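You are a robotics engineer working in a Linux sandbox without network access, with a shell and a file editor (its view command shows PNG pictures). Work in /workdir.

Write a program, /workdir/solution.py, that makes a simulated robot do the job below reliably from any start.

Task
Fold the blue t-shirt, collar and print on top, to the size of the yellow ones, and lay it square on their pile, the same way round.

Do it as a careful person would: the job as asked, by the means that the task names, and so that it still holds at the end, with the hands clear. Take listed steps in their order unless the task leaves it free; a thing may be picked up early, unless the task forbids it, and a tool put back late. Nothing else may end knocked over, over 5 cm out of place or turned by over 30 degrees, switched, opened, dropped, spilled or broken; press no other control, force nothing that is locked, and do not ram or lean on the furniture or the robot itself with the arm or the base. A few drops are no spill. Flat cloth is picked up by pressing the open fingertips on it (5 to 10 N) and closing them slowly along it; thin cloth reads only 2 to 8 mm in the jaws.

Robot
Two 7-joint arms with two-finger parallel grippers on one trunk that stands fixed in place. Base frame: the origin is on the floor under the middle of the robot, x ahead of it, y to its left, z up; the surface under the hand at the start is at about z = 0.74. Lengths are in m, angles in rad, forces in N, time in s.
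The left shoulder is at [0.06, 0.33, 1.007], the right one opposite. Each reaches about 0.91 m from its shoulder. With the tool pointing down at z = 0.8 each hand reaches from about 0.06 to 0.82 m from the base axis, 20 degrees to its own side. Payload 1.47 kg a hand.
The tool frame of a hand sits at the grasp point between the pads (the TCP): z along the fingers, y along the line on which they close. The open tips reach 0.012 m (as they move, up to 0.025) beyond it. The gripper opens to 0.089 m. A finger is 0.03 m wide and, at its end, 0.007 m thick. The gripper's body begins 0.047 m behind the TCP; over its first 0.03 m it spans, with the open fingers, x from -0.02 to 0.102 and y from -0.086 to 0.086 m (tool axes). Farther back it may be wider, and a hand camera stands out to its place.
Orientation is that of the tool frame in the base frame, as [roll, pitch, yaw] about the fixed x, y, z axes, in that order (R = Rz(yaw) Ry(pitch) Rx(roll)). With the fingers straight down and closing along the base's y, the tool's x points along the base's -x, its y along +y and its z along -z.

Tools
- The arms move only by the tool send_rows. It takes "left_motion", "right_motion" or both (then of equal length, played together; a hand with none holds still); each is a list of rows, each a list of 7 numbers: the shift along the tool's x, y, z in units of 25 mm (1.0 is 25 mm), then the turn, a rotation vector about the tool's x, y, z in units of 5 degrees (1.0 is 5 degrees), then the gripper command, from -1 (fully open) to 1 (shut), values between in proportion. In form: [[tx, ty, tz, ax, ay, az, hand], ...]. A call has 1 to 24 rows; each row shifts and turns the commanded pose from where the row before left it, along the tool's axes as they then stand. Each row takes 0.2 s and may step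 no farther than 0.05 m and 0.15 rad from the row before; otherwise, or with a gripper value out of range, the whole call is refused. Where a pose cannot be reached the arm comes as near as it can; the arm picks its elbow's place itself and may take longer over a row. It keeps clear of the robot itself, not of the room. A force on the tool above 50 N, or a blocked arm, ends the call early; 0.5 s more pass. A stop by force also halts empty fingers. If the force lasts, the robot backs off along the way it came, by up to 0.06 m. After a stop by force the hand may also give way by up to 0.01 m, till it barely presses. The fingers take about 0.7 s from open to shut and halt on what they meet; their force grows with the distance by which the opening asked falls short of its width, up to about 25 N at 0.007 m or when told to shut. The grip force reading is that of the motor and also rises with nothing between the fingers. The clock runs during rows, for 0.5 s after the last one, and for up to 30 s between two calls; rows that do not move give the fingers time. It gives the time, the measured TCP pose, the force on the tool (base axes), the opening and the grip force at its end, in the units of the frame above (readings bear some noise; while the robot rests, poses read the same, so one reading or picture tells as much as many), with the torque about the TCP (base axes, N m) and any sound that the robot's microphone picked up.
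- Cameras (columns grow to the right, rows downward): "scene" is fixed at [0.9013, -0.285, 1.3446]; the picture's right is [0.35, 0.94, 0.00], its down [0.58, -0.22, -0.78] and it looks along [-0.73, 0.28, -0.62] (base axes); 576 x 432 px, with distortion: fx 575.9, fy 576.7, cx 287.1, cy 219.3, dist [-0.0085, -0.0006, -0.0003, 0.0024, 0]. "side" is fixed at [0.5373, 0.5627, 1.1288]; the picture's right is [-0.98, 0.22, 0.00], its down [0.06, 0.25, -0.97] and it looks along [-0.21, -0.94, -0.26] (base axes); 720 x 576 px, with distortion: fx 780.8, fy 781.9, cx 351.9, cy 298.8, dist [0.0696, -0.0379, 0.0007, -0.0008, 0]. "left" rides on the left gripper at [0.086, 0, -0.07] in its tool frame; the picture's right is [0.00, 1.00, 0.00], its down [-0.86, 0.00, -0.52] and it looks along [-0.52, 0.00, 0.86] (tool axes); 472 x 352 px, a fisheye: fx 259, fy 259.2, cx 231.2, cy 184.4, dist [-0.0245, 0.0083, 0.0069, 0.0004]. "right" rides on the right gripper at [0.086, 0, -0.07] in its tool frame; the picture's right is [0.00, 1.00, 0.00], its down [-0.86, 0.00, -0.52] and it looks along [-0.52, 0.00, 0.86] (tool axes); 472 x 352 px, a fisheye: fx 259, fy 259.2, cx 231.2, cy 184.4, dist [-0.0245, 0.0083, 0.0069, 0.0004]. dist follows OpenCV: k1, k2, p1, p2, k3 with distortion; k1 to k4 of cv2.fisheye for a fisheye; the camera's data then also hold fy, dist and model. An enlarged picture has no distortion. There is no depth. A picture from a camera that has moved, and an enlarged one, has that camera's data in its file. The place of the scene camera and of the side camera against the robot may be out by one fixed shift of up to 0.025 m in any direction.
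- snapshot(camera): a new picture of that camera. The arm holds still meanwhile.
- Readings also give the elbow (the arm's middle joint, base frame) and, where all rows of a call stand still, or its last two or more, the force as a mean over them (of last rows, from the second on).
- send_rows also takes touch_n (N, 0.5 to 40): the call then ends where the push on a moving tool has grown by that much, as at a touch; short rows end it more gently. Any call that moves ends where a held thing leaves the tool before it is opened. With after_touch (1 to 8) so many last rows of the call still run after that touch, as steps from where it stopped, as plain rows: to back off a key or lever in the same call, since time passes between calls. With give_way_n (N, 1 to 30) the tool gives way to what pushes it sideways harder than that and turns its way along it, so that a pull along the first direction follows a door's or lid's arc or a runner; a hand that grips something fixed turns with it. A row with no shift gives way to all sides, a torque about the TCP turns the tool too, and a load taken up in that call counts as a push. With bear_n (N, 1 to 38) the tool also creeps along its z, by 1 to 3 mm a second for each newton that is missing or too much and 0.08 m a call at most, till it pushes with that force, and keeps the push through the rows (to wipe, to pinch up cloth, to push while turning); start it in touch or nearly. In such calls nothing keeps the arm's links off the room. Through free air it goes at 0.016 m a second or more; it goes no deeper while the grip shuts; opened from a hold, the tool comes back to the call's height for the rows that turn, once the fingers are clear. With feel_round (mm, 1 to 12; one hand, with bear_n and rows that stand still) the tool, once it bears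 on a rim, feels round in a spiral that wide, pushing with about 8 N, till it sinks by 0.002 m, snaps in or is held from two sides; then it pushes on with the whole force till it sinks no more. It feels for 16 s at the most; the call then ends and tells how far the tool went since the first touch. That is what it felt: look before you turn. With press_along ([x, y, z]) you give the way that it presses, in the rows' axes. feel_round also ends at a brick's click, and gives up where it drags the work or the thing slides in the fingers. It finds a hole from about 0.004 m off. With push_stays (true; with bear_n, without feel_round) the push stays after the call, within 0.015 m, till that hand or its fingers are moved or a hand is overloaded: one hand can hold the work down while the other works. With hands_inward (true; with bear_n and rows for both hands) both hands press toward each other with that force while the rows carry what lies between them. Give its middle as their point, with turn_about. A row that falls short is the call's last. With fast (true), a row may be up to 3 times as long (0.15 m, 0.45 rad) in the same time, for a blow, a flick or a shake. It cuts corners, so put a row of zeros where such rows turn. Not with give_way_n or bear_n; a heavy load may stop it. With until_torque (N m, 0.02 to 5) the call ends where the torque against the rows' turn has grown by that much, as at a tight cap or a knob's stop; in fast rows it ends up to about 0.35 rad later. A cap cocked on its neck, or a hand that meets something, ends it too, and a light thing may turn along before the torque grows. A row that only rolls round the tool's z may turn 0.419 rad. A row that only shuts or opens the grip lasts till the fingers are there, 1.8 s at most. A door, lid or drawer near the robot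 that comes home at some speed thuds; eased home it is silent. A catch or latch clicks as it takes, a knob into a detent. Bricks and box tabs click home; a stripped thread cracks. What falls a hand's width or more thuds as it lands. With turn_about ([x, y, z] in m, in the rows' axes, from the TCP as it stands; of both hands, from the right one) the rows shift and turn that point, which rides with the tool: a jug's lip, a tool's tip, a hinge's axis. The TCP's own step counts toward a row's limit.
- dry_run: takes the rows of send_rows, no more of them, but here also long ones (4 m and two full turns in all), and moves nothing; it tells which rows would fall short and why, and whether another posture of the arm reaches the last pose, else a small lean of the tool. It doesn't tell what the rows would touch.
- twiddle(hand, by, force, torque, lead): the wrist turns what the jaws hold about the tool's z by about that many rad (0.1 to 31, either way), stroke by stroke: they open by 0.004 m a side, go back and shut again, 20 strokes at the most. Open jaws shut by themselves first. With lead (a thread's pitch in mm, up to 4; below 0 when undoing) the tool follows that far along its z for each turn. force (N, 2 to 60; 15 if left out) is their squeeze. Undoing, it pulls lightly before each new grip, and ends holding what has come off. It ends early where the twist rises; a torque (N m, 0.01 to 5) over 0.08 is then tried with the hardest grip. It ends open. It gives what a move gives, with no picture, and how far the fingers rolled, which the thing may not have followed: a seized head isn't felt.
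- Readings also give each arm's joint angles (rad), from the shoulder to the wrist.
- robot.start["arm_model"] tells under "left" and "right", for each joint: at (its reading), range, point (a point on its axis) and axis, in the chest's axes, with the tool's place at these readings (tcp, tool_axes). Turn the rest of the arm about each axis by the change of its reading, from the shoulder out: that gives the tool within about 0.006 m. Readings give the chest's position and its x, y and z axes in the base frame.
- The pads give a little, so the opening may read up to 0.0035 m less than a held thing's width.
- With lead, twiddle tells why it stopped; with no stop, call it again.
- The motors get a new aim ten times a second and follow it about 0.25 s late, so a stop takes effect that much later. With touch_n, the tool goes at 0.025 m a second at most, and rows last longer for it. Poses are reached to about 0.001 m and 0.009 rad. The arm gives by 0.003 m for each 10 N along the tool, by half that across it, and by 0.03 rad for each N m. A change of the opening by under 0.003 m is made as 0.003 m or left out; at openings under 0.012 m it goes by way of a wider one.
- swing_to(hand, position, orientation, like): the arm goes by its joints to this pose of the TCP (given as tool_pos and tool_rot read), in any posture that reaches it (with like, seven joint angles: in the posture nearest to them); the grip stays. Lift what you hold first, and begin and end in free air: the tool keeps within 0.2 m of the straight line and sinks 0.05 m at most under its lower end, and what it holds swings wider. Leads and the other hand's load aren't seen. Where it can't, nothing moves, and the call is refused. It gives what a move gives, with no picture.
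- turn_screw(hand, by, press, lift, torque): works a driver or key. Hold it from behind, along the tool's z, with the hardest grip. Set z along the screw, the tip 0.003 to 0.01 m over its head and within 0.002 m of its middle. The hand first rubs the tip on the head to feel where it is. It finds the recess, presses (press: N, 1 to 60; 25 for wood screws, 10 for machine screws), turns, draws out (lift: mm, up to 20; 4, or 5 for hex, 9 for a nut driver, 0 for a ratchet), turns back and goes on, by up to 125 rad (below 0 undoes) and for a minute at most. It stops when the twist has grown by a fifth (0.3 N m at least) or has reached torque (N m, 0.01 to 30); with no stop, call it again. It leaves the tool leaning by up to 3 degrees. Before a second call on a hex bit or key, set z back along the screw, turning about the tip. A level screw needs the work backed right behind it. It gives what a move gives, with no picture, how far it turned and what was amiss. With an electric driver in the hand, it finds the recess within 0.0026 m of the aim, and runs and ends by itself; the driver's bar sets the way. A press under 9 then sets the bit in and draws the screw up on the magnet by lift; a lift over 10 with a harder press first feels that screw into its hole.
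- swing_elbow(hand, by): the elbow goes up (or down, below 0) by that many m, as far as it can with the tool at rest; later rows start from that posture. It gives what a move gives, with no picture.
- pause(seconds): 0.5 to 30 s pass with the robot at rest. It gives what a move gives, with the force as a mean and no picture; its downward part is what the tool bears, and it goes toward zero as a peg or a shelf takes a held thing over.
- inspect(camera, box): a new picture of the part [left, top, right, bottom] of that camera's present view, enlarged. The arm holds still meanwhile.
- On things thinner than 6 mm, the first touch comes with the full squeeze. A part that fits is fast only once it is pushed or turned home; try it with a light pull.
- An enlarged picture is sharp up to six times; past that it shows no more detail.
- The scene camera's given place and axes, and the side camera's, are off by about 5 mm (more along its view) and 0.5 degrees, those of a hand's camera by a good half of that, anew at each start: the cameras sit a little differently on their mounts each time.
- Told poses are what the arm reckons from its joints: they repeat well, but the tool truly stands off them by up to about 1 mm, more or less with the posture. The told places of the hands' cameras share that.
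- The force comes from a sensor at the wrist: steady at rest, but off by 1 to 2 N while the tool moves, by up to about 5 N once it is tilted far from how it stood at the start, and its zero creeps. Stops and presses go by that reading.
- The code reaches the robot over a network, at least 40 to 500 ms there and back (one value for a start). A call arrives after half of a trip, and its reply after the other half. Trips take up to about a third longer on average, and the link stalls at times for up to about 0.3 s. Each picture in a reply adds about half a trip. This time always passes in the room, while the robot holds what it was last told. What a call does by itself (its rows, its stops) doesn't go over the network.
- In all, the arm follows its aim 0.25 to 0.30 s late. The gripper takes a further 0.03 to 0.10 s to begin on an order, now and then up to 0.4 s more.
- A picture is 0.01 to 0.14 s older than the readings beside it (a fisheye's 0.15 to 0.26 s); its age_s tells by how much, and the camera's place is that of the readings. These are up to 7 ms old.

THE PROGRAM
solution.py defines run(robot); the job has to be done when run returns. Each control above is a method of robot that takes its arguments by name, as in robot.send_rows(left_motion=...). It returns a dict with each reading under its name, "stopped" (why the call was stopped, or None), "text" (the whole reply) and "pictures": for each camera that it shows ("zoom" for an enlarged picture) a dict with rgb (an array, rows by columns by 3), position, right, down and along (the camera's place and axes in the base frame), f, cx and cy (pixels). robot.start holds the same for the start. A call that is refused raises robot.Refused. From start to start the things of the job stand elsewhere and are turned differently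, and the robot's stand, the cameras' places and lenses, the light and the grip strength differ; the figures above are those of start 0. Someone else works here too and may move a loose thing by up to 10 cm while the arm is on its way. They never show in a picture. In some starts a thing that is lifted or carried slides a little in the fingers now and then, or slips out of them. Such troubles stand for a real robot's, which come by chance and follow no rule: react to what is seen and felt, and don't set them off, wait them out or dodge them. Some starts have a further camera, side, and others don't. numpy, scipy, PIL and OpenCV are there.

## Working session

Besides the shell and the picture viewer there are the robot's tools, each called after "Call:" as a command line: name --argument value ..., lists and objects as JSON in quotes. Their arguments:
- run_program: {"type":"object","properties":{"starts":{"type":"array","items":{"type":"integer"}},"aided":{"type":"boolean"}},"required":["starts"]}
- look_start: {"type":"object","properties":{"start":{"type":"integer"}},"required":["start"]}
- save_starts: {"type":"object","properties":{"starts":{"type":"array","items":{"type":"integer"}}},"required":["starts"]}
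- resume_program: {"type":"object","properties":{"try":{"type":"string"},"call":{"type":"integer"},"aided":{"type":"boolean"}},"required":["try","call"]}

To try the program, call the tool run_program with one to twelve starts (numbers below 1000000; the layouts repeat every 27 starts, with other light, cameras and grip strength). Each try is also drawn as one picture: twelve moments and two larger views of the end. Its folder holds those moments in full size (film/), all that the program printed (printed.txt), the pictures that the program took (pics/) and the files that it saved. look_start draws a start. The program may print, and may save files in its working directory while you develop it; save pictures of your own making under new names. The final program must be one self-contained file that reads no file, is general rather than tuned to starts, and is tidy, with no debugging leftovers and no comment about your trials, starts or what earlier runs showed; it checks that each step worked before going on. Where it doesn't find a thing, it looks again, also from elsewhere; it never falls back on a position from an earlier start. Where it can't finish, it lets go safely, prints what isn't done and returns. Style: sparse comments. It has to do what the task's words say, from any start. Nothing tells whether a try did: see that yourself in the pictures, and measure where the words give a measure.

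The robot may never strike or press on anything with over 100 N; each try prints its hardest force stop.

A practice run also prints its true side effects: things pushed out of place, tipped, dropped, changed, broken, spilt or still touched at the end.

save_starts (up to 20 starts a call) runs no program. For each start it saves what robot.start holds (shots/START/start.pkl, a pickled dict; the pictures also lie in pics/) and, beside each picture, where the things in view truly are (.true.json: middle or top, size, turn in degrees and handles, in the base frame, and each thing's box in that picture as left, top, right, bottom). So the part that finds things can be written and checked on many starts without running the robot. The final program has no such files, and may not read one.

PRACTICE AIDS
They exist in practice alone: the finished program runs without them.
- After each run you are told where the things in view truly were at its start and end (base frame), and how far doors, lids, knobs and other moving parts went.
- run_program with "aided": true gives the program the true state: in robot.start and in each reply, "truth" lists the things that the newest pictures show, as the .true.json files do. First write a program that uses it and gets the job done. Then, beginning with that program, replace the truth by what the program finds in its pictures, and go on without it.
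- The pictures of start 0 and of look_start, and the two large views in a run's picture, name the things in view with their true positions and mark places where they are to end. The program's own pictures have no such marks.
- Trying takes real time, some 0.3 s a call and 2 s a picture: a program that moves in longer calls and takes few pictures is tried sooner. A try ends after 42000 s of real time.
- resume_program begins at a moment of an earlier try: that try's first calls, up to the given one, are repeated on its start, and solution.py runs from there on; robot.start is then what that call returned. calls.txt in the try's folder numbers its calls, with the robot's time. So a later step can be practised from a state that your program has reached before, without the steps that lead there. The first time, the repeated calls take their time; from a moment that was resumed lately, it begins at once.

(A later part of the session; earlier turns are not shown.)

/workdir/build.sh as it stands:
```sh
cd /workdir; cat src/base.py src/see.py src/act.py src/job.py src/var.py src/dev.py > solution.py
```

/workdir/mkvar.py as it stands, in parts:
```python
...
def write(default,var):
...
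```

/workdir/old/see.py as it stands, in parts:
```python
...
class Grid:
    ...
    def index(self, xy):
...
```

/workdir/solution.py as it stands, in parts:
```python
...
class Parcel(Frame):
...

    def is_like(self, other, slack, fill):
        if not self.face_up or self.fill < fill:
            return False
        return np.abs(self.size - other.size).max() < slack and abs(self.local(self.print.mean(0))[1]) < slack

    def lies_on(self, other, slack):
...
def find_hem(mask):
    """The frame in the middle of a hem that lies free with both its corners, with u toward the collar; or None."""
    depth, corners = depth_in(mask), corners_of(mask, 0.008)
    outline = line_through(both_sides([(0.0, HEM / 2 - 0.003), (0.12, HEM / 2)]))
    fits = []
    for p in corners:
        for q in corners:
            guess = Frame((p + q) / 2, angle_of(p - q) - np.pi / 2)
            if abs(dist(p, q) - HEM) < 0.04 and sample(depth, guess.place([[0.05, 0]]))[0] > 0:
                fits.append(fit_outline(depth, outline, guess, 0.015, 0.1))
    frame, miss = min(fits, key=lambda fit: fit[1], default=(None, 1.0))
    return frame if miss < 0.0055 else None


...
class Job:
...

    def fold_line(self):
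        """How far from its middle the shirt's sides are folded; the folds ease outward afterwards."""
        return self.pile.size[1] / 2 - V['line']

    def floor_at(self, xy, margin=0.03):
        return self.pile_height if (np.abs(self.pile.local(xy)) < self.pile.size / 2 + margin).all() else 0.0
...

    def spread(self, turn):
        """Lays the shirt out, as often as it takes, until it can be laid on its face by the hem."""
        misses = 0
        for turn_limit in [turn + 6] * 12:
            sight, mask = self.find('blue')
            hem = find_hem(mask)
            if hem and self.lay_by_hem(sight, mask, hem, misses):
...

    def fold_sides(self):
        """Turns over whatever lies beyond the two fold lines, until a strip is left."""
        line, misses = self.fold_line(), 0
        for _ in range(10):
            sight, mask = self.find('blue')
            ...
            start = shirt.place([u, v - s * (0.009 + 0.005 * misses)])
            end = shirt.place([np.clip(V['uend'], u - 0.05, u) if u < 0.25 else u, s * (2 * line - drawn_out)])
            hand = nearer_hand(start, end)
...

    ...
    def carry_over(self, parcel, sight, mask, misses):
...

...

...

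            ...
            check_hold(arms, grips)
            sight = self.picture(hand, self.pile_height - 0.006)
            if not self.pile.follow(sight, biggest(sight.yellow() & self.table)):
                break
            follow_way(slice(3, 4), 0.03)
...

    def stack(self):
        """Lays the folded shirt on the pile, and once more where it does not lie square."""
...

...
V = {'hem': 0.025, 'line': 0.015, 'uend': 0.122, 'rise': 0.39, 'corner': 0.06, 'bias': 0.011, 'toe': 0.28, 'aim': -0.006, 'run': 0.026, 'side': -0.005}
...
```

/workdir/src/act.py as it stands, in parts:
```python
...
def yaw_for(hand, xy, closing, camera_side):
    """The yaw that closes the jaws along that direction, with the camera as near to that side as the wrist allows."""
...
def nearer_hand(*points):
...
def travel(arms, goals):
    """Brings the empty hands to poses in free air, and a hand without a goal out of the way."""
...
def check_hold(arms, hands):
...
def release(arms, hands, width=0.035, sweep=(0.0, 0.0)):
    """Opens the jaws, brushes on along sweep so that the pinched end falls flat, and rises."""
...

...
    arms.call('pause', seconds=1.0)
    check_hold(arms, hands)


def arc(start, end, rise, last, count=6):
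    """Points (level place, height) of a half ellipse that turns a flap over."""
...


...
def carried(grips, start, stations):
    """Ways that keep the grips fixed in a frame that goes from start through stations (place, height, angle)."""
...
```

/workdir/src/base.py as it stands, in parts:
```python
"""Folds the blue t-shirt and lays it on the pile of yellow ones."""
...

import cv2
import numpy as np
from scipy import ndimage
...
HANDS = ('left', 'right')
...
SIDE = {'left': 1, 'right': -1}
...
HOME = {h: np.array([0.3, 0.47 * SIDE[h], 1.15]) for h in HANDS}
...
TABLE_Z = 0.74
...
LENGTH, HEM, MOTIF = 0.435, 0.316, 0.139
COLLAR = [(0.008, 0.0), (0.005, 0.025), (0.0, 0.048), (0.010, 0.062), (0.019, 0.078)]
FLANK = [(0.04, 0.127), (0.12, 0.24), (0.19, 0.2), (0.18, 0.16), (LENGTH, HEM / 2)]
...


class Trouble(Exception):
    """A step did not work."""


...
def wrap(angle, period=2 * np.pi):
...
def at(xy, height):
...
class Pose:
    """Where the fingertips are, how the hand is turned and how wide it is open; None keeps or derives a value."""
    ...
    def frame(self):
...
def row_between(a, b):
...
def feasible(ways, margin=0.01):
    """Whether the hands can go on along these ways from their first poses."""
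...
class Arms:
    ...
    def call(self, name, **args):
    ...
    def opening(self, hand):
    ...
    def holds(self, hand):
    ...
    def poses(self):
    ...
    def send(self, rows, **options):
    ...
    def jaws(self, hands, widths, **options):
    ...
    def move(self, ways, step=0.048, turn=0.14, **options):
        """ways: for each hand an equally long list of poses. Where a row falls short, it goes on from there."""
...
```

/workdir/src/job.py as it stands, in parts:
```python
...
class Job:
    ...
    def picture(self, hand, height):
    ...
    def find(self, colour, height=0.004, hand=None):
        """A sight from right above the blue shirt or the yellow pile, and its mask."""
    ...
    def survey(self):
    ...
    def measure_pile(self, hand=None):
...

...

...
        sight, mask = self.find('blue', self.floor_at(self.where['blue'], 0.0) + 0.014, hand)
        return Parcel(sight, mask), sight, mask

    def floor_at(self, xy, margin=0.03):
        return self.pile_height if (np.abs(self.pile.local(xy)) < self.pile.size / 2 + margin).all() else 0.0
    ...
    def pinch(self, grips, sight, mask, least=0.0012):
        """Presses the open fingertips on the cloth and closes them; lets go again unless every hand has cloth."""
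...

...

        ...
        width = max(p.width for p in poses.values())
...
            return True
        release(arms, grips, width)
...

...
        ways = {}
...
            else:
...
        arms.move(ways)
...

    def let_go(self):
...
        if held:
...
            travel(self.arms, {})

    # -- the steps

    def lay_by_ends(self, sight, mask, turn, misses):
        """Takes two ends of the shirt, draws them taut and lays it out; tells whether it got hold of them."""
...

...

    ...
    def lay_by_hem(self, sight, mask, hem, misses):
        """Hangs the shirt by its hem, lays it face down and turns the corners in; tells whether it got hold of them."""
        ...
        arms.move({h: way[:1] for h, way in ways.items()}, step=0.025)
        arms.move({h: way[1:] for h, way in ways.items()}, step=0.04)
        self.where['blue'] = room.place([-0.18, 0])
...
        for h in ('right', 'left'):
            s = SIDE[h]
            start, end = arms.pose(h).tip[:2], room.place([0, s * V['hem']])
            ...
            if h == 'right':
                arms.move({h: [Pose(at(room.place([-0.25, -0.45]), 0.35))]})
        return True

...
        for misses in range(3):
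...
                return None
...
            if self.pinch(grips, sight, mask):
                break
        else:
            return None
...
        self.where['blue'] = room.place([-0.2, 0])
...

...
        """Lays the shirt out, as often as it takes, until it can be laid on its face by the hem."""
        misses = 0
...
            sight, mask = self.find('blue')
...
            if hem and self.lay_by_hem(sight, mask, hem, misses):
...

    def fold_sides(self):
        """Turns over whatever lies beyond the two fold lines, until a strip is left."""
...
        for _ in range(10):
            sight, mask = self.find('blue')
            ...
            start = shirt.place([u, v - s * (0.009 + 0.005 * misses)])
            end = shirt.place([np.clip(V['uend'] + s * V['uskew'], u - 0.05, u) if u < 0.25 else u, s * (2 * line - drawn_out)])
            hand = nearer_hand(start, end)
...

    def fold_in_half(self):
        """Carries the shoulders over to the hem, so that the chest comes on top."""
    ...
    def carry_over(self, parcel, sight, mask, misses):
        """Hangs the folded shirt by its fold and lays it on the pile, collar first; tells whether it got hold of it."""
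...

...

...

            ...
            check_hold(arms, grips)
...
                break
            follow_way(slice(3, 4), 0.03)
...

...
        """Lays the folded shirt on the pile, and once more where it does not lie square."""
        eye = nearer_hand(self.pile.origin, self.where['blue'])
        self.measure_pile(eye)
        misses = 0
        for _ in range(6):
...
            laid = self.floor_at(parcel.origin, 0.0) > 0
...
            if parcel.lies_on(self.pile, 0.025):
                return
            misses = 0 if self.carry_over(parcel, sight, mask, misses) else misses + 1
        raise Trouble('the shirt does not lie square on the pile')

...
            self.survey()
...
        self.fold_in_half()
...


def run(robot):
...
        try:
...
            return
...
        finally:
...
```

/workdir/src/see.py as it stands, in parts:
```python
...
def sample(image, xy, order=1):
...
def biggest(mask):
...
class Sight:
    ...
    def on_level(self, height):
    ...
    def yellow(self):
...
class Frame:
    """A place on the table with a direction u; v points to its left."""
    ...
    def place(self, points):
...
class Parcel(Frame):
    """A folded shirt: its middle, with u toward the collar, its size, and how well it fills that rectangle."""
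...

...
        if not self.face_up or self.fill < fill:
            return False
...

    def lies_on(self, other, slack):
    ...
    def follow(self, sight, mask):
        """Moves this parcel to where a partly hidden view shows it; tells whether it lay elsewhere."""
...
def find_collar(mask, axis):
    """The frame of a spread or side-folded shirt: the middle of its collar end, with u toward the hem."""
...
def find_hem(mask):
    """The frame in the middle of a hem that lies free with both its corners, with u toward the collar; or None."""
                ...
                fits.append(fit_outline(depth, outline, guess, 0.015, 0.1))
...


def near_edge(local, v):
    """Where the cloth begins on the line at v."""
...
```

```bash
cd /workdir && cp solution.py old/sol_019.py && cp -r src old/src_019 && python - <<'EOF'
p='src/see.py';s=open(p).read()
s=s.replace('''    frame, miss = min(fits, key=lambda fit: fit[1], default=(None, 1.0))
    return frame if miss < 0.0055 else None
''','''    frame, _ = min(fits, key=lambda fit: fit[1], default=(None, 0.0))
    return frame if frame and np.abs(sample(depth, frame.place(outline))).max() < 0.025 else None
''')
s=s.replace('''    def is_like(self, other, slack, fill):
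        if not self.face_up or self.fill < fill:
            return False
        return np.abs(self.size - other.size).max() < slack and abs(self.local(self.print.mean(0))[1]) < slack
''','''    def is_like(self, size, slack, fill):
        if not self.face_up or self.fill < fill:
            return False
        return np.abs(self.size - size).max() < slack and abs(self.local(self.print.mean(0))[1]) < slack
''')
open(p,'w').write(s)

p='src/act.py';s=open(p).read()
s=s.replace('''def arc(start, end''','''def shake(arms, hands, way):
    here = arms.poses()
    there = {h: Pose(p.tip + [*way, 0.0], p.yaw, p.lean, p.width) for h, p in here.items()}
    path = [here, there, there, here] * 4 + [here]
    arms.send({h: [row_between(a[h], b[h]) for a, b in zip(path, path[1:])] for h in hands}, fast=True)
    arms.call('pause', seconds=1.0)
    check_hold(arms, hands)


def arc(start, end''')
open(p,'w').write(s)

p='src/job.py';s=open(p).read()
s=s.replace('''    def fold_line(self):
        """How far from its middle the shirt's sides are folded; the folds ease outward afterwards."""
        return self.pile.size[1] / 2 - V['line']

''','''    def pile_moved(self, sight):
        sight = sight.on_level(self.pile_height - 0.006)
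        return self.pile.follow(sight, biggest(sight.yellow() & self.table))

    def find_parcel(self, hand=None):
        sight, mask = self.find('blue', self.floor_at(self.where['blue'], 0.0) + 0.014, hand)
        return Parcel(sight, mask), sight, mask

''')
s=s.replace('''        arms.jaws(grips, [width] * 4 + [width / 2, 0.0], bear_n=7)
        if all(arms.opening(h) > least for h in grips):
''','''        stopped = arms.jaws(grips, [width] * 4 + [width / 2, 0.0], bear_n=7)
        if not stopped and all(least < arms.opening(h) < 0.016 for h in grips):
''')
a=s.index("    def let_go(self):");b=s.index("    # -- the steps")
s=s[:a]+'''    def put_down(self, held):
        room, arms = self.room, self.arms
        shift = room.place([-0.06, 0]) - np.mean([p.tip[:2] for p in held.values()], 0)
        ways = {}
        for h, p in arms.poses().items():
            ways[h] = [Pose(at(p.tip, max(p.tip[2] - TABLE_Z, 0.3)), None, p.lean)]
            if h in held:
                ways[h] += [Pose(at(p.tip[:2] + shift - k * room.u, z), None, p.lean) for k, z in ((0.2, 0.3), (0, 0.04))]
            else:
                ways[h] += [Pose(HOME[h] + [0, 0.2 * SIDE[h], 0]), Pose()]
        arms.move(ways)
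        self.where['blue'] = room.place([-0.15, 0])

    def let_go(self):
        """Lays whatever the hands hold on the free part of the table, opens them and takes them away."""
        held = {h: p for h, p in self.arms.poses().items() if self.arms.holds(h)}
        if held:
            with suppress(Trouble):
                self.put_down(held)
        with suppress(Trouble):
            self.arms.jaws(HANDS, [0.045] * 3)
            travel(self.arms, {})

'''+s[b:]

s=s.replace('''        arms.move({h: way[1:] for h, way in ways.items()}, step=0.04)
        for h in ('right', 'left'):
''','''        arms.move({h: way[1:] for h, way in ways.items()}, step=0.04)
        self.where['blue'] = room.place([-0.18, 0])
        if abs(span - HEM) > 0.035:
            release(arms, HANDS)
            raise Trouble('the hem was not caught by its corners')
        for h in ('right', 'left'):
''')
s=s.replace('''                arms.move({h: [Pose(at(room.place([-0.25, -0.45]), 0.35))]})
        self.where['blue'] = room.place([-0.18, 0])
''','''                arms.move({h: [Pose(at(room.place([-0.25, -0.45]), 0.35))]})
''')
a=s.index("    def spread(self, turn):");b=s.index("    def fold_sides(self):")
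s=s[:a]+'''    def shake_out(self):
        """Hangs a folded or wrongly turned shirt by its neck and lays it out face up; gives its hem's frame or None."""
        arms, room = self.arms, self.room
        for misses in range(3):
            parcel, sight, mask = self.find_parcel()
            top, miss = find_collar(mask, room.angle)
            if parcel.is_like(self.pile.size, 0.07, 0.75):
                top = Frame(parcel.place([parcel.size[0] / 2, 0]), parcel.angle + np.pi)
            elif miss > 0.004 or parcel.size.max() < 0.38 or (parcel.size.min() > 0.26 and not parcel.face_up):
                return None
            floor, local = self.floor_at(parcel.origin, 0.0), top.local(parcel.points)
            inset = 0.015 + 0.005 * misses + 0.02 * (floor > 0)
            start = Frame(top.place([near_edge(local, 0.0) + inset, 0]), top.angle - np.pi * parcel.face_up)
            angle = start.angle + wrap(room.angle - start.angle)
            lift = [(top.place([k, 0]), z, start.angle, 0.0) for k, z in ((0.04, floor + 0.08), (0.16, 0.32), (0.18, 0.5))]
            grips = {h: Pose(start.place([0, 0.056 * SIDE[h]]), room.angle + wrap(start.angle - room.angle) + SIDE[h] * np.radians(255),
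                             -0.24 * SIDE[h] * start.v, 0.04) for h in HANDS}
            if abs(angle - start.angle) > 1 or not feasible(carried(grips, start, lift)):
                hand = nearer_hand(start.origin)
                angle += 2 * np.pi * SIDE[hand] * (SIDE[hand] * (angle - start.angle) < -1)
                grips = {hand: Pose(start.origin, yaw_for(hand, start.origin, start.u, -SIDE[hand] * room.v), (0, 0), 0.04)}
            if self.pinch(grips, sight, mask):
                break
        else:
            return None
        lay = [(room.place([u, 0]), z, angle, 0.0) for u, z in ((-0.3, 0.5), (-0.445, 0.46), (-0.05, 0.04), (0, 0.012))]
        arms.move(carried(grips, start, lift + lay[:1]))
        shake(arms, grips, 0.11 * room.u)
        arms.move(carried(grips, start, lay[1:]), step=0.04)
        release(arms, grips, 0.04)
        self.where['blue'] = room.place([-0.2, 0])
        return Frame(room.place([0.03 - LENGTH, 0]), room.angle)

    def spread(self, turn, likely_hem):
        """Lays the shirt out, as often as it takes, until it can be laid on its face by the hem."""
        misses = 0
        for _ in range(12):
            sight, mask = self.find('blue')
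            self.pile_moved(sight)
            hem = find_hem(mask) or likely_hem if misses < 4 else None
            if hem and self.lay_by_hem(sight, mask, hem, misses):
                return
            if (not hem and self.lay_by_ends(sight, mask, turn, misses % 4)) or misses == 7:
                turn, misses, likely_hem = turn + 1, 0, None
            else:
                misses += 1
        raise Trouble('the shirt could not be spread')

'''+s[b:]
s=s.replace('''        line, misses = self.fold_line(), 0
''','''        line, misses = self.pile.size[1] / 2 - V['line'], 0  # the folds ease outward afterwards
''')
s=s.replace("np.clip(V['uend'], u - 0.05, u)","np.clip(V['uend'] + s * V['uskew'], u - 0.05, u)")
s=s.replace('''            sight = self.picture(hand, self.pile_height - 0.006)
            if not self.pile.follow(sight, biggest(sight.yellow() & self.table)):
''','''            if not self.pile_moved(self.picture(hand, self.pile_height)):
''')
a=s.index("    def stack(self):")
s=s[:a]+'''    def stack(self, choosy):
        """Lays the folded shirt on the pile, and once more where it does not lie square."""
        eye = nearer_hand(self.pile.origin, self.where['blue'])
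        self.measure_pile(eye)
        misses = 0
        for _ in range(6):
            parcel, sight, mask = self.find_parcel(eye)
            laid = self.floor_at(parcel.origin, 0.0) > 0
            size = self.pile.size - (0 if laid else HANGING)
            if not parcel.is_like(size, *((0.026, 0.81) if laid or choosy else (0.05, 0.75))):
                raise Trouble('the shirt is not folded square to the size of the others')
            if parcel.lies_on(self.pile, 0.025):
                return
            misses = 0 if self.carry_over(parcel, sight, mask, misses) else misses + 1
        raise Trouble('the shirt does not lie square on the pile')

    def do(self, attempt):
        if self.pile is None:
            self.survey()
        again = self.room is not None
        self.spread(int(again), self.shake_out() if again else None)
        self.fold_in_half()
        self.stack(choosy=attempt < 2)


def run(robot):
    job = Job(robot)
    for attempt in range(5):
        try:
            job.do(attempt)
            print('The blue t-shirt lies folded on the pile.')
            return
        except Trouble as trouble:
            print(f'Attempt {attempt + 1} failed: {trouble}.')
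        finally:
            job.let_go()
    print('Not done: the blue t-shirt does not lie neatly folded on the pile.')
'''
open(p,'w').write(s)

p='src/base.py';s=open(p).read()
s=s.replace('import cv2\n','from contextlib import suppress\n\nimport cv2\n',1)
s=s.replace("\n\nclass Trouble","HANGING = np.array([-0.005, 0.012])  # what hanging adds to its folded length and width\n\n\nclass Trouble").replace("HEM / 2)]\n\nHANGING","HEM / 2)]\nHANGING")
open(p,'w').write(s)
EOF
sed -n 15,32p src/base.py; grep -h "PINCH carry_over True" runs/01[579]*/log.txt | grep -o "0\.0[0-9]*)" | sort | tail -3;  grep -h "PINCH .* True" runs/01[24579]*/log.txt | grep -o " 0\.0[0-9]*)" | sort | tail -5
```

```text
FULL = 0.089         # widest opening
WRIST_REACH = 0.638  # shoulder to wrist, with a margin
TABLE_Z = 0.74
CELL = 0.002
MAP_LOW, MAP_SHAPE = np.array([0.1, -0.9]), (480, 900)

# The flat shirt, measured from the middle of its collar end: toward the hem, and to one side.
LENGTH, HEM, MOTIF = 0.435, 0.316, 0.139
COLLAR = [(0.008, 0.0), (0.005, 0.025), (0.0, 0.048), (0.010, 0.062), (0.019, 0.078)]
FLANK = [(0.04, 0.127), (0.12, 0.24), (0.19, 0.2), (0.18, 0.16), (LENGTH, HEM / 2)]
HANGING = np.array([-0.005, 0.012])  # what hanging adds to its folded length and width


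class Trouble(Exception):
    """A step did not work."""


def unit(v):
0.0093)
0.0093)
0.0104)
 0.0101)
 0.0104)
 0.0104)
 0.0225)
 0.0227)
```

```bash
cd /workdir && ls && wc -l src/*.py && cat build.sh && cat src/base.py
```

```text
build.sh
cam.py
fake.py
fake4.py
fake5.py
lib.py
mkvar.py
mont.py
ms.py
old
ov.py
pics
pv.py
runs
sd.py
shots
solution.py
src
start0
sv.py
svc.py
t1.py
t10.py
t11.py
t12.py
t2.py
t3.py
t4.py
t5.py
t6.py
t7.py
t8.py
t9.py
tr.py
v
   107 src/act.py
   268 src/base.py
   118 src/dev.py
    22 src/e1.py
    35 src/e2.py
   149 src/e3.py
   205 src/e4.py
   199 src/e5.py
   181 src/e6.py
   401 src/job.py
    30 src/k1.py
   290 src/see.py
     4 src/var.py
  2009 total
cd /workdir; cat src/base.py src/see.py src/act.py src/job.py src/var.py src/dev.py > solution.py
"""Folds the blue t-shirt and lays it on the pile of yellow ones."""
from contextlib import suppress

import cv2
import numpy as np
from scipy import ndimage
from scipy.spatial.transform import Rotation

HANDS = ('left', 'right')
OTHER = {'left': 'right', 'right': 'left'}
SIDE = {'left': 1, 'right': -1}
SHOULDER = {h: np.array([0.06, 0.33 * SIDE[h], 1.007]) for h in HANDS}
HOME = {h: np.array([0.3, 0.47 * SIDE[h], 1.15]) for h in HANDS}
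TIP = 0.025          # shut fingertips beyond the TCP
FULL = 0.089         # widest opening
WRIST_REACH = 0.638  # shoulder to wrist, with a margin
TABLE_Z = 0.74
CELL = 0.002
MAP_LOW, MAP_SHAPE = np.array([0.1, -0.9]), (480, 900)

# The flat shirt, measured from the middle of its collar end: toward the hem, and to one side.
LENGTH, HEM, MOTIF = 0.435, 0.316, 0.139
COLLAR = [(0.008, 0.0), (0.005, 0.025), (0.0, 0.048), (0.010, 0.062), (0.019, 0.078)]
FLANK = [(0.04, 0.127), (0.12, 0.24), (0.19, 0.2), (0.18, 0.16), (LENGTH, HEM / 2)]
HANGING = np.array([-0.005, 0.012])  # what hanging adds to its folded length and width


class Trouble(Exception):
    """A step did not work."""


def unit(v):
    v = np.asarray(v, float)
    return v / (np.linalg.norm(v) + 1e-12)


def heading(angle):
    return np.array([np.cos(angle), np.sin(angle)])


def angle_of(v):
    return float(np.arctan2(v[1], v[0]))


def perp(v):
    return np.array([-v[1], v[0]])


def wrap(angle, period=2 * np.pi):
    return (angle + period / 2) % period - period / 2


def at(xy, height):
    return np.array([xy[0], xy[1], TABLE_Z + height])


def dist(p, q):
    return float(np.linalg.norm(np.asarray(p) - np.asarray(q)))


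# ---------------------------------------------------------------- arms

def tool_axes(yaw, lean):
    """Fingers down and turned by yaw, then tipped so that they point toward the level vector lean (rad)."""
    tipped = Rotation.from_rotvec([lean[1], -lean[0], 0.0]) * Rotation.from_rotvec([0.0, 0.0, yaw])
    return tipped.as_matrix() @ np.diag([-1.0, 1.0, -1.0])


def azimuth(hand, p):
    return angle_of(np.asarray(p)[:2] - SHOULDER[hand][:2])


def arm_length(hand, xy):
    return np.linalg.norm(np.asarray(xy) - SHOULDER[hand][:2], axis=-1)


def wrist_span(hand, tip, lean):
    tilt = np.linalg.norm(lean)
    z = np.array([*(unit(lean) * np.sin(tilt)), -np.cos(tilt)])
    back = tip - 0.272 * z - SHOULDER[hand]
    along = back @ z
    return float(np.hypot(along, np.linalg.norm(back - along * z) - 0.076))


def lean_to_reach(hand, tip, lean=(0.0, 0.0), way=None):
    """That lean, with the least added along way (away from the shoulder by default) that brings tip within reach."""
    out = heading(azimuth(hand, tip))
    way = out if way is None else way * np.sign(way @ out)
    best = None
    for more in np.arange(0.0, 1.3, 0.025):
        tried = np.asarray(lean, float) + more * way
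        span = wrist_span(hand, tip, tried)
        if best is not None and span > best[0]:
            break
        best = span, tried
        if span <= WRIST_REACH:
            break
    return best[1]


def yaw_range(hand, p):
    return sorted(azimuth(hand, p) + SIDE[hand] * np.array([0.3, 5.85]))


class Pose:
    """Where the fingertips are, how the hand is turned and how wide it is open; None keeps or derives a value."""

    def __init__(self, tip=None, yaw=None, lean=None, width=None):
        self.tip, self.yaw, self.lean, self.width = tip, yaw, lean, width

    def after(self, hand, before):
        tip = before.tip if self.tip is None else np.asarray(self.tip, float)
        yaw = np.clip(before.yaw if self.yaw is None else self.yaw, *yaw_range(hand, tip))
        lean = self.lean
        if lean is None:
            lean = before.lean if self.tip is None else (0.0, 0.0)
        return Pose(tip, yaw, lean_to_reach(hand, tip, lean), before.width if self.width is None else self.width)

    def toward(self, other, t):
        return Pose(*(a + t * (b - a) for a, b in zip(vars(self).values(), vars(other).values())))

    def apart(self, other):
        return dist(self.tip, other.tip) + 0.05 * (abs(self.yaw - other.yaw) + dist(self.lean, other.lean))

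    def frame(self):
        axes = tool_axes(self.yaw, self.lean)
        return self.tip - TIP * axes[:, 2], axes


def row_between(a, b):
    (p, r), (q, s) = a.frame(), b.frame()
    turn = Rotation.from_matrix(r.T @ s).as_rotvec()
    grip = np.clip(1 - 2 * b.width / FULL, -1, 1)
    return [float(v) for v in (*(r.T @ (q - p) / 0.025), *(turn / np.radians(5)), grip)]


def body_of(hand, pose):
    """Balls (centres, radii) that cover the hand and its arm."""
    _, axes = pose.frame()
    y = pose.width / 2
    pairs = [(y, -0.012, 0.014), (y + 0.008, -0.04, 0.022), (y + 0.018, -0.075, 0.026),
             (0.02, -0.115, 0.042), (0.05, -0.19, 0.02)]
    balls = np.array([(0, s * b[0], *b[1:]) for b in pairs for s in (-1, 1)]
                     + [(0.086, 0, -0.098, 0.028), (0.05, 0, -0.125, 0.02), (-0.04, 0, -0.14, 0.028),
                        (0, 0, -0.165, 0.055), (0, 0, -0.22, 0.06), (0, 0, -0.272, 0.06)])
    centres = pose.tip + balls[:, :3] @ axes.T
    shoulder, z = SHOULDER[hand], axes[:, 2]
    back = shoulder - centres[-1]
    wrist = centres[-1] + 0.076 * unit(back - (back @ z) * z)
    span, way = min(dist(wrist, shoulder), 0.648), unit(wrist - shoulder)
    along = (span ** 2 + 0.298 ** 2 - 0.351 ** 2) / (2 * span)
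    elbow = shoulder + along * way + np.sqrt(max(0.298 ** 2 - along ** 2, 0)) * unit([0, 0, 1] - way[2] * way)
    return np.vstack([centres, np.linspace(wrist, elbow, 5)]), np.r_[balls[:, 3], np.linspace(0.065, 0.11, 5)]


def gap_between(poses):
    (a, ra), (b, rb) = (body_of(h, poses[h]) for h in HANDS)
    return float((np.linalg.norm(a[:, None] - b, axis=-1) - ra[:, None] - rb).min())


def plan(now, ways, step=0.048, turn=0.14):
    """The poses of both hands, row by row, through their equally long ways, and the row that ends each leg."""
    path, ends = [now], []
    for goals in zip(*ways.values()):
        last = path[-1]
        goals = {h: g.after(h, last[h]) for h, g in zip(ways, goals)}
        count = 1
        for h, g in goals.items():
            tipping, turning = dist(g.lean, last[h].lean), abs(g.yaw - last[h].yaw)
            count = max(count, (dist(g.tip, last[h].tip) + TIP * tipping) / step,
                        (np.hypot(turning, tipping) + 0.3 * min(turning, tipping)) / turn)
        count = int(np.ceil(count))
        path += [{h: p.toward(goals.get(h, p), k / count) for h, p in last.items()} for k in range(1, count + 1)]
        ends.append(len(path) - 1)
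    return path, ends


def keeps_clear(path, margin=0.0):
    return min(map(gap_between, path[1:])) > min(margin, gap_between(path[0]) - 0.003)


def can_take(hand, pose):
    centres, radii = body_of(hand, pose)
    over_table = (centres[4:, 2] - radii[4:]).min() > TABLE_Z + 0.005
    return over_table and wrist_span(hand, pose.tip, pose.lean) < WRIST_REACH + 0.005


def feasible(ways, margin=0.01):
    """Whether the hands can go on along these ways from their first poses."""
    parked = {h: Pose(HOME[h] + [0, 0.25 * SIDE[h], 0], SIDE[h] * np.pi, np.zeros(2), 0.0) for h in HANDS}
    path = plan(parked, {h: way[:1] for h, way in ways.items()})[0][-1:]
    path = plan(path[0], ways)[0]
    return all(gap_between(poses) > margin and all(can_take(h, poses[h]) for h in ways) for poses in path)


class Arms:
    def __init__(self, robot):
        self.robot = robot
        self.last = robot.start
        self.asked = {h: self.opening(h) if self.opening(h) > 0.025 else 0.0 for h in HANDS}

    def call(self, name, **args):
        try:
            reply = getattr(self.robot, name)(**args)
        except self.robot.Refused as refusal:
            raise Trouble(f'{name} was refused: {refusal}')
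        if 'left_tool_pos' in reply:
            self.last = reply
        return reply

    def opening(self, hand):
        return self.last[hand + '_width']

    def holds(self, hand):
        return self.asked[hand] < 0.001 and self.opening(hand) > 0.0005

    def pose(self, hand):
        axes = Rotation.from_euler('xyz', self.last[hand + '_tool_rot']).as_matrix()
        z = axes[:, 2]
        tip = np.array(self.last[hand + '_tool_pos']) + TIP * z
        lean = unit(z[:2]) * np.arccos(np.clip(-z[2], -1, 1))
        rest = Rotation.from_rotvec([-lean[1], lean[0], 0.0]).as_matrix() @ axes
        near = azimuth(hand, tip) + SIDE[hand] * (np.pi + self.last[hand + '_joint angles'][6])
        return Pose(tip, near + wrap(angle_of(-rest[:, 0]) - near), lean, self.asked[hand])

    def poses(self):
        return {h: self.pose(h) for h in HANDS}

    def send(self, rows, **options):
        reply = self.call('send_rows', **{h + '_motion': r for h, r in rows.items()}, **options)
        for h, r in rows.items():
            self.asked[h] = (1 - r[-1][6]) * FULL / 2
        return reply.get('stopped')

    def jaws(self, hands, widths, **options):
        return self.send({h: [[0.0] * 6 + [float(1 - 2 * w / FULL)] for w in widths] for h in hands}, **options)

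    def move(self, ways, step=0.048, turn=0.14, **options):
        """ways: for each hand an equally long list of poses. Where a row falls short, it goes on from there."""
        for _ in range(4):
            path, ends = plan(self.poses(), ways, step, turn)
            if not keeps_clear(path):
                raise Trouble('the arms would meet')
            for first in range(0, len(path) - 1, 24):
                part = path[first:first + 25]
                stopped = self.send({h: [row_between(a[h], b[h]) for a, b in zip(part, part[1:])] for h in ways}, **options)
                if stopped and 'touch_n' in options and 'left the tool' not in stopped:
                    return
                if stopped:
                    raise Trouble(stopped)
                now = self.poses()
                misses = [max(now[h].apart(poses[h]) for h in ways) for poses in part]
                if misses[-1] > 0.02:
                    break
            else:
                return
            passed = min(np.searchsorted(ends, first + np.argmin(misses) + 1, 'right'), len(ends) - 1)
            ways = {h: [path[k][h] for k in ends[passed:]] for h in ways}
        raise Trouble('a hand did not get to its place')

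    def straighten(self, hand):
        """Swings an elbow that has drifted sideways back over the arm, where the joints have most room."""
        pose = self.pose(hand)
        out = azimuth(hand, pose.tip)
        like = [-SIDE[hand] * out, 0.0, 0.0, 1.7, 0.0, 1.6, SIDE[hand] * (pose.yaw - out) - np.pi]
        if abs(self.last[hand + '_joint angles'][0] - like[0]) > 0.5:
            self.call('swing_to', hand=hand, position=self.last[hand + '_tool_pos'],
                      orientation=self.last[hand + '_tool_rot'], like=[float(q) for q in like])
```

```bash
cd /workdir && cat src/see.py
```

```text
# ---------------------------------------------------------------- pictures

def project(cam, points):
    """Pixels of a hand camera's fisheye picture, and which of the points it can show."""
    d = np.asarray(points, float) - cam['position']
    x, y, z = (d @ np.asarray(cam[k]) for k in ('right', 'down', 'along'))
    r = np.hypot(x, y) + 1e-12
    t = np.minimum(np.arctan2(r, z), 1.3)
    scale = t * np.polyval([*cam['dist'][3::-1], 1.0], t * t) / r
    uv = np.stack([cam['cx'] + cam['f'] * x * scale, cam['cy'] + cam['fy'] * y * scale], -1)
    return uv.astype(np.float32), ((uv >= 1) & (uv < np.array(cam['rgb'].shape[1::-1]) - 2)).all(-1)


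def hand_cover(cam, pose):
    """Pixels of a hand camera's picture that its own fingers and palm may hide."""
    position, axes = pose.frame()
    y = pose.width / 2
    cover = np.zeros(cam['rgb'].shape[:2], np.uint8)
    boxes = [((-0.03, 0.03), (-0.09, 0.09), (-0.069, -0.055))]
    for s in (-1, 1):
        boxes.append(((-0.02, 0.02), (s * (y - 0.004), s * (y + 0.018)), (-0.04, 0.030 - 0.15 * pose.width)))
        boxes.append(((-0.02, 0.02), (s * (y - 0.004), s * (y + 0.045)), (-0.06, -0.012)))
    for box in boxes:
        corners = np.stack(np.meshgrid(*box), -1).reshape(-1, 3) @ axes.T + position
        cv2.fillConvexPoly(cover, cv2.convexHull(project(cam, corners)[0].astype(np.int32)), 255)
    return cover


def places(mask):
    return MAP_LOW + CELL * np.argwhere(mask)


def sample(image, xy, order=1):
    index = np.moveaxis((np.asarray(xy) - MAP_LOW) / CELL, -1, 0)
    return ndimage.map_coordinates(np.asarray(image, np.float32), index, order=order, mode='nearest')


def depth_in(mask):
    """How far each cell lies inside the mask's outline; below zero outside."""
    inner, outer = (cv2.distanceTransform(m.astype(np.uint8), cv2.DIST_L2, 5) for m in (mask, ~mask))
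    return CELL * np.where(mask, inner - 0.5, 0.5 - outer).clip(-500, 500)


def biggest(mask):
    labels, count = ndimage.label(ndimage.binary_opening(mask))
    if not count:
        return labels > 0
    return ndimage.binary_fill_holes(labels == 1 + np.argmax(np.bincount(labels.ravel())[1:]))


def area(mask):
    return mask.sum() * CELL ** 2


def polygon(corners):
    index = np.round((corners - MAP_LOW)[:, ::-1] / CELL).astype(np.int32)
    return cv2.fillPoly(np.zeros(MAP_SHAPE, np.uint8), [index], 1) > 0


def hull_of(mask):
    hull = np.zeros(mask.shape, np.uint8)
    if mask.any():
        cv2.fillConvexPoly(hull, cv2.convexHull(cv2.findNonZero(mask.astype(np.uint8))), 1)
    return hull > 0


class Sight:
    """A hand camera's picture, laid out as a map of the level plane at some height over the table."""

    def __init__(self, cam, pose, height):
        self.cam, self.pose, self.height = cam, pose, height
        cells = MAP_LOW + CELL * np.moveaxis(np.indices(MAP_SHAPE), 0, -1)
        uv, inside = project(cam, np.dstack([cells, np.full(MAP_SHAPE, TABLE_Z + height)]))
        self.seen = inside & (cv2.remap(hand_cover(cam, pose), uv, None, cv2.INTER_NEAREST) == 0)
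        self.rgb = cv2.remap(cam['rgb'], uv, None, cv2.INTER_LINEAR).astype(np.float32)

    def on_level(self, height):
        return Sight(self.cam, self.pose, height)

    def shares(self, blur=1):
        rgb = cv2.blur(self.rgb, (blur, blur))
        return np.moveaxis(rgb / (rgb.sum(-1, keepdims=True) + 12), -1, 0)

    def blue(self):
        r, g, b = self.shares()
        return (b - r > 0.12) & (g > r) & self.seen

    def yellow(self):
        r, g, b = self.shares(2)
        warm = (r - b > 0.075) & (g > b) & self.seen
        strength = (g - b) / (g + 1e-3)
        return warm & (strength > np.percentile(strength[warm], 35) + 0.17) if warm.any() else warm

    def table(self):
        r, g, b = self.shares(5)
        warm = (r - b > 0.075) & (g > b) & self.seen
        if warm.any():
            warm &= r - b > 0.6 * np.median((r - b)[warm])
        return biggest(ndimage.binary_opening(warm | self.blue(), iterations=4))

    def print_on(self, mask):
        """The white print on that piece of cloth."""
        inner = ndimage.binary_erosion(mask, iterations=3)
        if not inner.any():
            return inner
        colour = 1 - self.rgb.min(-1) / (self.rgb.max(-1) + 1)
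        bright = self.rgb.sum(-1) > np.median(self.rgb[inner].sum(-1))
        return inner & bright & (colour < 0.6 * np.median(colour[inner]))

    def shows_whole(self, mask):
        return mask.any() and not (ndimage.binary_dilation(mask, iterations=3) & ~self.seen).any()


# ---------------------------------------------------------------- shapes

class Frame:
    """A place on the table with a direction u; v points to its left."""

    def __init__(self, origin, angle):
        self.origin, self.angle = np.asarray(origin, float), float(angle)
        self.u = heading(angle)
        self.v = perp(self.u)

    def place(self, points):
        return self.origin + np.asarray(points) @ [self.u, self.v]

    def local(self, points):
        return (np.asarray(points) - self.origin) @ np.transpose([self.u, self.v])


def line_through(corners, step=0.004):
    return np.vstack([np.linspace(p, q, max(2, int(dist(p, q) / step))) for p, q in zip(corners, corners[1:])])


def both_sides(half):
    return [(u, -v) for u, v in half[::-1]] + list(half)


def extreme(points, way, band=0.005):
    reach = points @ way
    middle = points[reach > reach.max() - band].mean(0)
    return middle + (reach.max() - middle @ way) * way


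def fit_outline(depth, outline, guess, shift, turn, weight=None):
    """The frame near guess that lays the outline best on the edge of a mask, and the mean miss."""
    best = np.array([*guess.origin, guess.angle])
    for scale in (1, 0.3, 0.1, 0.03):
        steps = np.linspace(-scale, scale, 11)
        tried = best + np.stack(np.meshgrid(steps * shift, steps * shift, steps[::2] * turn), -1).reshape(-1, 3)
        c, s = np.cos(tried[:, 2:]), np.sin(tried[:, 2:])
        points = tried[:, None, :2] + np.dstack([c * outline[:, 0] - s * outline[:, 1], s * outline[:, 0] + c * outline[:, 1]])
        miss = np.minimum(np.abs(sample(depth, points)), 0.006 + 0.3 * scale * shift)
        counts = np.ones(miss.shape) if weight is None else sample(weight, points, 0)
        cost = ((miss * counts).sum(1) + 0.05) / (counts.sum(1) + 5)
        best = tried[np.argmin(cost)]
    return Frame(best[:2], best[2]), float(cost.min())


class Parcel(Frame):
    """A folded shirt: its middle, with u toward the collar, its size, and how well it fills that rectangle."""

    def __init__(self, sight, mask):
        white = sight.print_on(mask)
        points, self.print, self.motif = places(mask), places(white), places(biggest(white))
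        middle, _, angle = cv2.minAreaRect(points.astype(np.float32))
        upward = np.array(middle) - self.print.mean(0) if len(self.print) else heading(0.0)
        angle = angle_of(upward) + wrap(np.radians(angle) - angle_of(upward), np.pi / 2)
        super().__init__(middle, angle)
        self.points = points
        self.size = np.ptp(self.local(points), axis=0) + CELL
        self.fill = len(points) * CELL ** 2 / self.size.prod()
        self.face_up = len(self.print) * CELL ** 2 > 0.001

    def corners(self):
        return self.place(self.size / 2 * [[1, 1], [1, -1], [-1, -1], [-1, 1]])

    def collar_end(self):
        """How far the collar reaches from the middle once it lies uncurled."""
        uncurled = self.local(self.motif.mean(0))[0] + MOTIF if len(self.motif) else 0.0
        return np.clip(uncurled, self.size[0] / 2, self.size[0] / 2 + 0.015)

    def is_like(self, size, slack, fill):
        if not self.face_up or self.fill < fill:
            return False
        return np.abs(self.size - size).max() < slack and abs(self.local(self.print.mean(0))[1]) < slack

    def lies_on(self, other, slack):
        local = other.local(self.points)
        edges = np.array([local.max(0), -local.min(0)]) + CELL / 2 - other.size / 2
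        return np.abs(edges).max() < slack and abs(wrap(self.angle - other.angle)) < 0.13

    def follow(self, sight, mask):
        """Moves this parcel to where a partly hidden view shows it; tells whether it lay elsewhere."""
        known = ndimage.binary_erosion(sight.seen & ~sight.blue(), iterations=7)
        outline = line_through([*self.local(self.corners()), self.size / 2], 0.008) * 0.98
        depth = depth_in(hull_of(mask))
        near, wide = (fit_outline(depth, outline, self, *search, known) for search in ((0.01, 0.05), (0.11, 0.3)))
        if wide[1] > min(0.7 * near[1], 0.0045) or dist(wide[0].origin, self.origin) < 0.015:
            return False
        Frame.__init__(self, wide[0].origin, self.angle + wrap(wide[0].angle - self.angle))
        return True


def corners_of(mask, rounding):
    return cv2.approxPolyDP(cv2.convexHull(places(mask).astype(np.float32)), rounding, True)[:, 0].astype(float)


def pick_ends(mask, turn):
    """Two ends to lay the shirt out by, left one first: in turn the farthest apart, the widest across, a hem's."""
    corners = corners_of(mask, 0.025 if turn % 3 == 2 else 0.0005)
    pairs = [(p, q) for p in corners for q in corners]
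    if turn % 3 == 0:
        pair = max(pairs, key=lambda ends: dist(*ends))
    elif turn % 3 == 1:
        pair = max(pairs, key=lambda ends: ends[0][1] - ends[1][1])
    else:
        depth = depth_in(mask)
        pair = min(zip(corners, np.roll(corners, 1, 0)),
                   key=lambda ends: abs(dist(*ends) - HEM) - 3 * sample(depth, np.linspace(*ends)).min())
    return sorted(pair, key=lambda p: -p[1])


def find_collar(mask, axis):
    """The frame of a spread or side-folded shirt: the middle of its collar end, with u toward the hem."""
    points = places(mask)
    top = Frame(extreme(points, -heading(axis), 0.02), axis)
    top, miss = fit_outline(depth_in(mask), line_through(both_sides(COLLAR), 0.002), top, 0.03, 0.25)
    for _ in range(2):
        shirt = Frame(top.origin, axis)
        u, v = shirt.local(points).T
        low, high = np.percentile(v[u > u.max() - 0.05], [0.5, 99.5])
        middle = (low + high) / 2
        if 0.66 * HEM < high - low < 0.88 * HEM:  # just one corner is turned in
            middle = high - HEM / 2 if middle > 0 else low + HEM / 2
        axis += np.arctan2(middle, u.max() - 0.025)
    return Frame(top.origin, axis), miss


def find_hem(mask):
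    """The frame in the middle of a hem that lies free with both its corners, with u toward the collar; or None."""
    depth, corners = depth_in(mask), corners_of(mask, 0.008)
    outline = line_through(both_sides([(0.0, HEM / 2 - 0.003), (0.12, HEM / 2)]))
    fits = []
    for p in corners:
        for q in corners:
            guess = Frame((p + q) / 2, angle_of(p - q) - np.pi / 2)
            if abs(dist(p, q) - HEM) < 0.04 and sample(depth, guess.place([[0.05, 0]]))[0] > 0:
                fits.append(fit_outline(depth, outline, guess, 0.015, 0.1))
    frame, _ = min(fits, key=lambda fit: fit[1], default=(None, 0.0))
    return frame if frame and np.abs(sample(depth, frame.place(outline))).max() < 0.025 else None


def near_edge(local, v):
    """Where the cloth begins on the line at v."""
    return local[np.argsort(np.abs(local[:, 1] - v))[:400], 0].min()


def next_flap(local, line):
    """Where to take hold of the next part of a shirt that lies beyond a fold line; hem corners come first."""
    hem = local[:, 0].max()
    for low, high in ((hem - 0.045, hem - 0.015), (0.0, 0.25)):
        for side in (-1, 1):
            point = extreme(local[(local[:, 0] > low) & (local[:, 0] < high)], np.array([0.0, side]))
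            if side * point[1] > line + 0.05:
                return point
    return None


def height_of_print(views):
    """How high the print on a pile lies, from two sights of it with their masks."""
    spots, drifts = [], []
    for sight, mask in views:
        blot, eye = biggest(sight.print_on(mask)), np.asarray(sight.cam['position'])
        if not blot.any():
            raise Trouble('the print on the pile was not found')
        spots.append(places(blot).mean(0))
        drifts.append((eye[:2] - spots[-1]) / (eye[2] - TABLE_Z - sight.height))
    closing = drifts[1] - drifts[0]
    return views[0][0].height + float((spots[0] - spots[1]) @ closing / (closing @ closing))


def has_moved(mask, sight, xy):
    """Whether the cloth round xy no longer lies as in the mask."""
    spots = xy + np.stack(np.meshgrid(*[np.arange(-0.03, 0.031, 0.003)] * 2), -1).reshape(-1, 2)
    spots = spots[sample(sight.seen, spots, 0) > 0]
    was, now = sample(mask, spots, 0) > 0, sample(sight.blue(), spots, 0) > 0
    return (was & ~now).sum() > 0.7 * was.sum() + 5 or (now & ~was).sum() > 0.8 * (~was).sum() + 5
```

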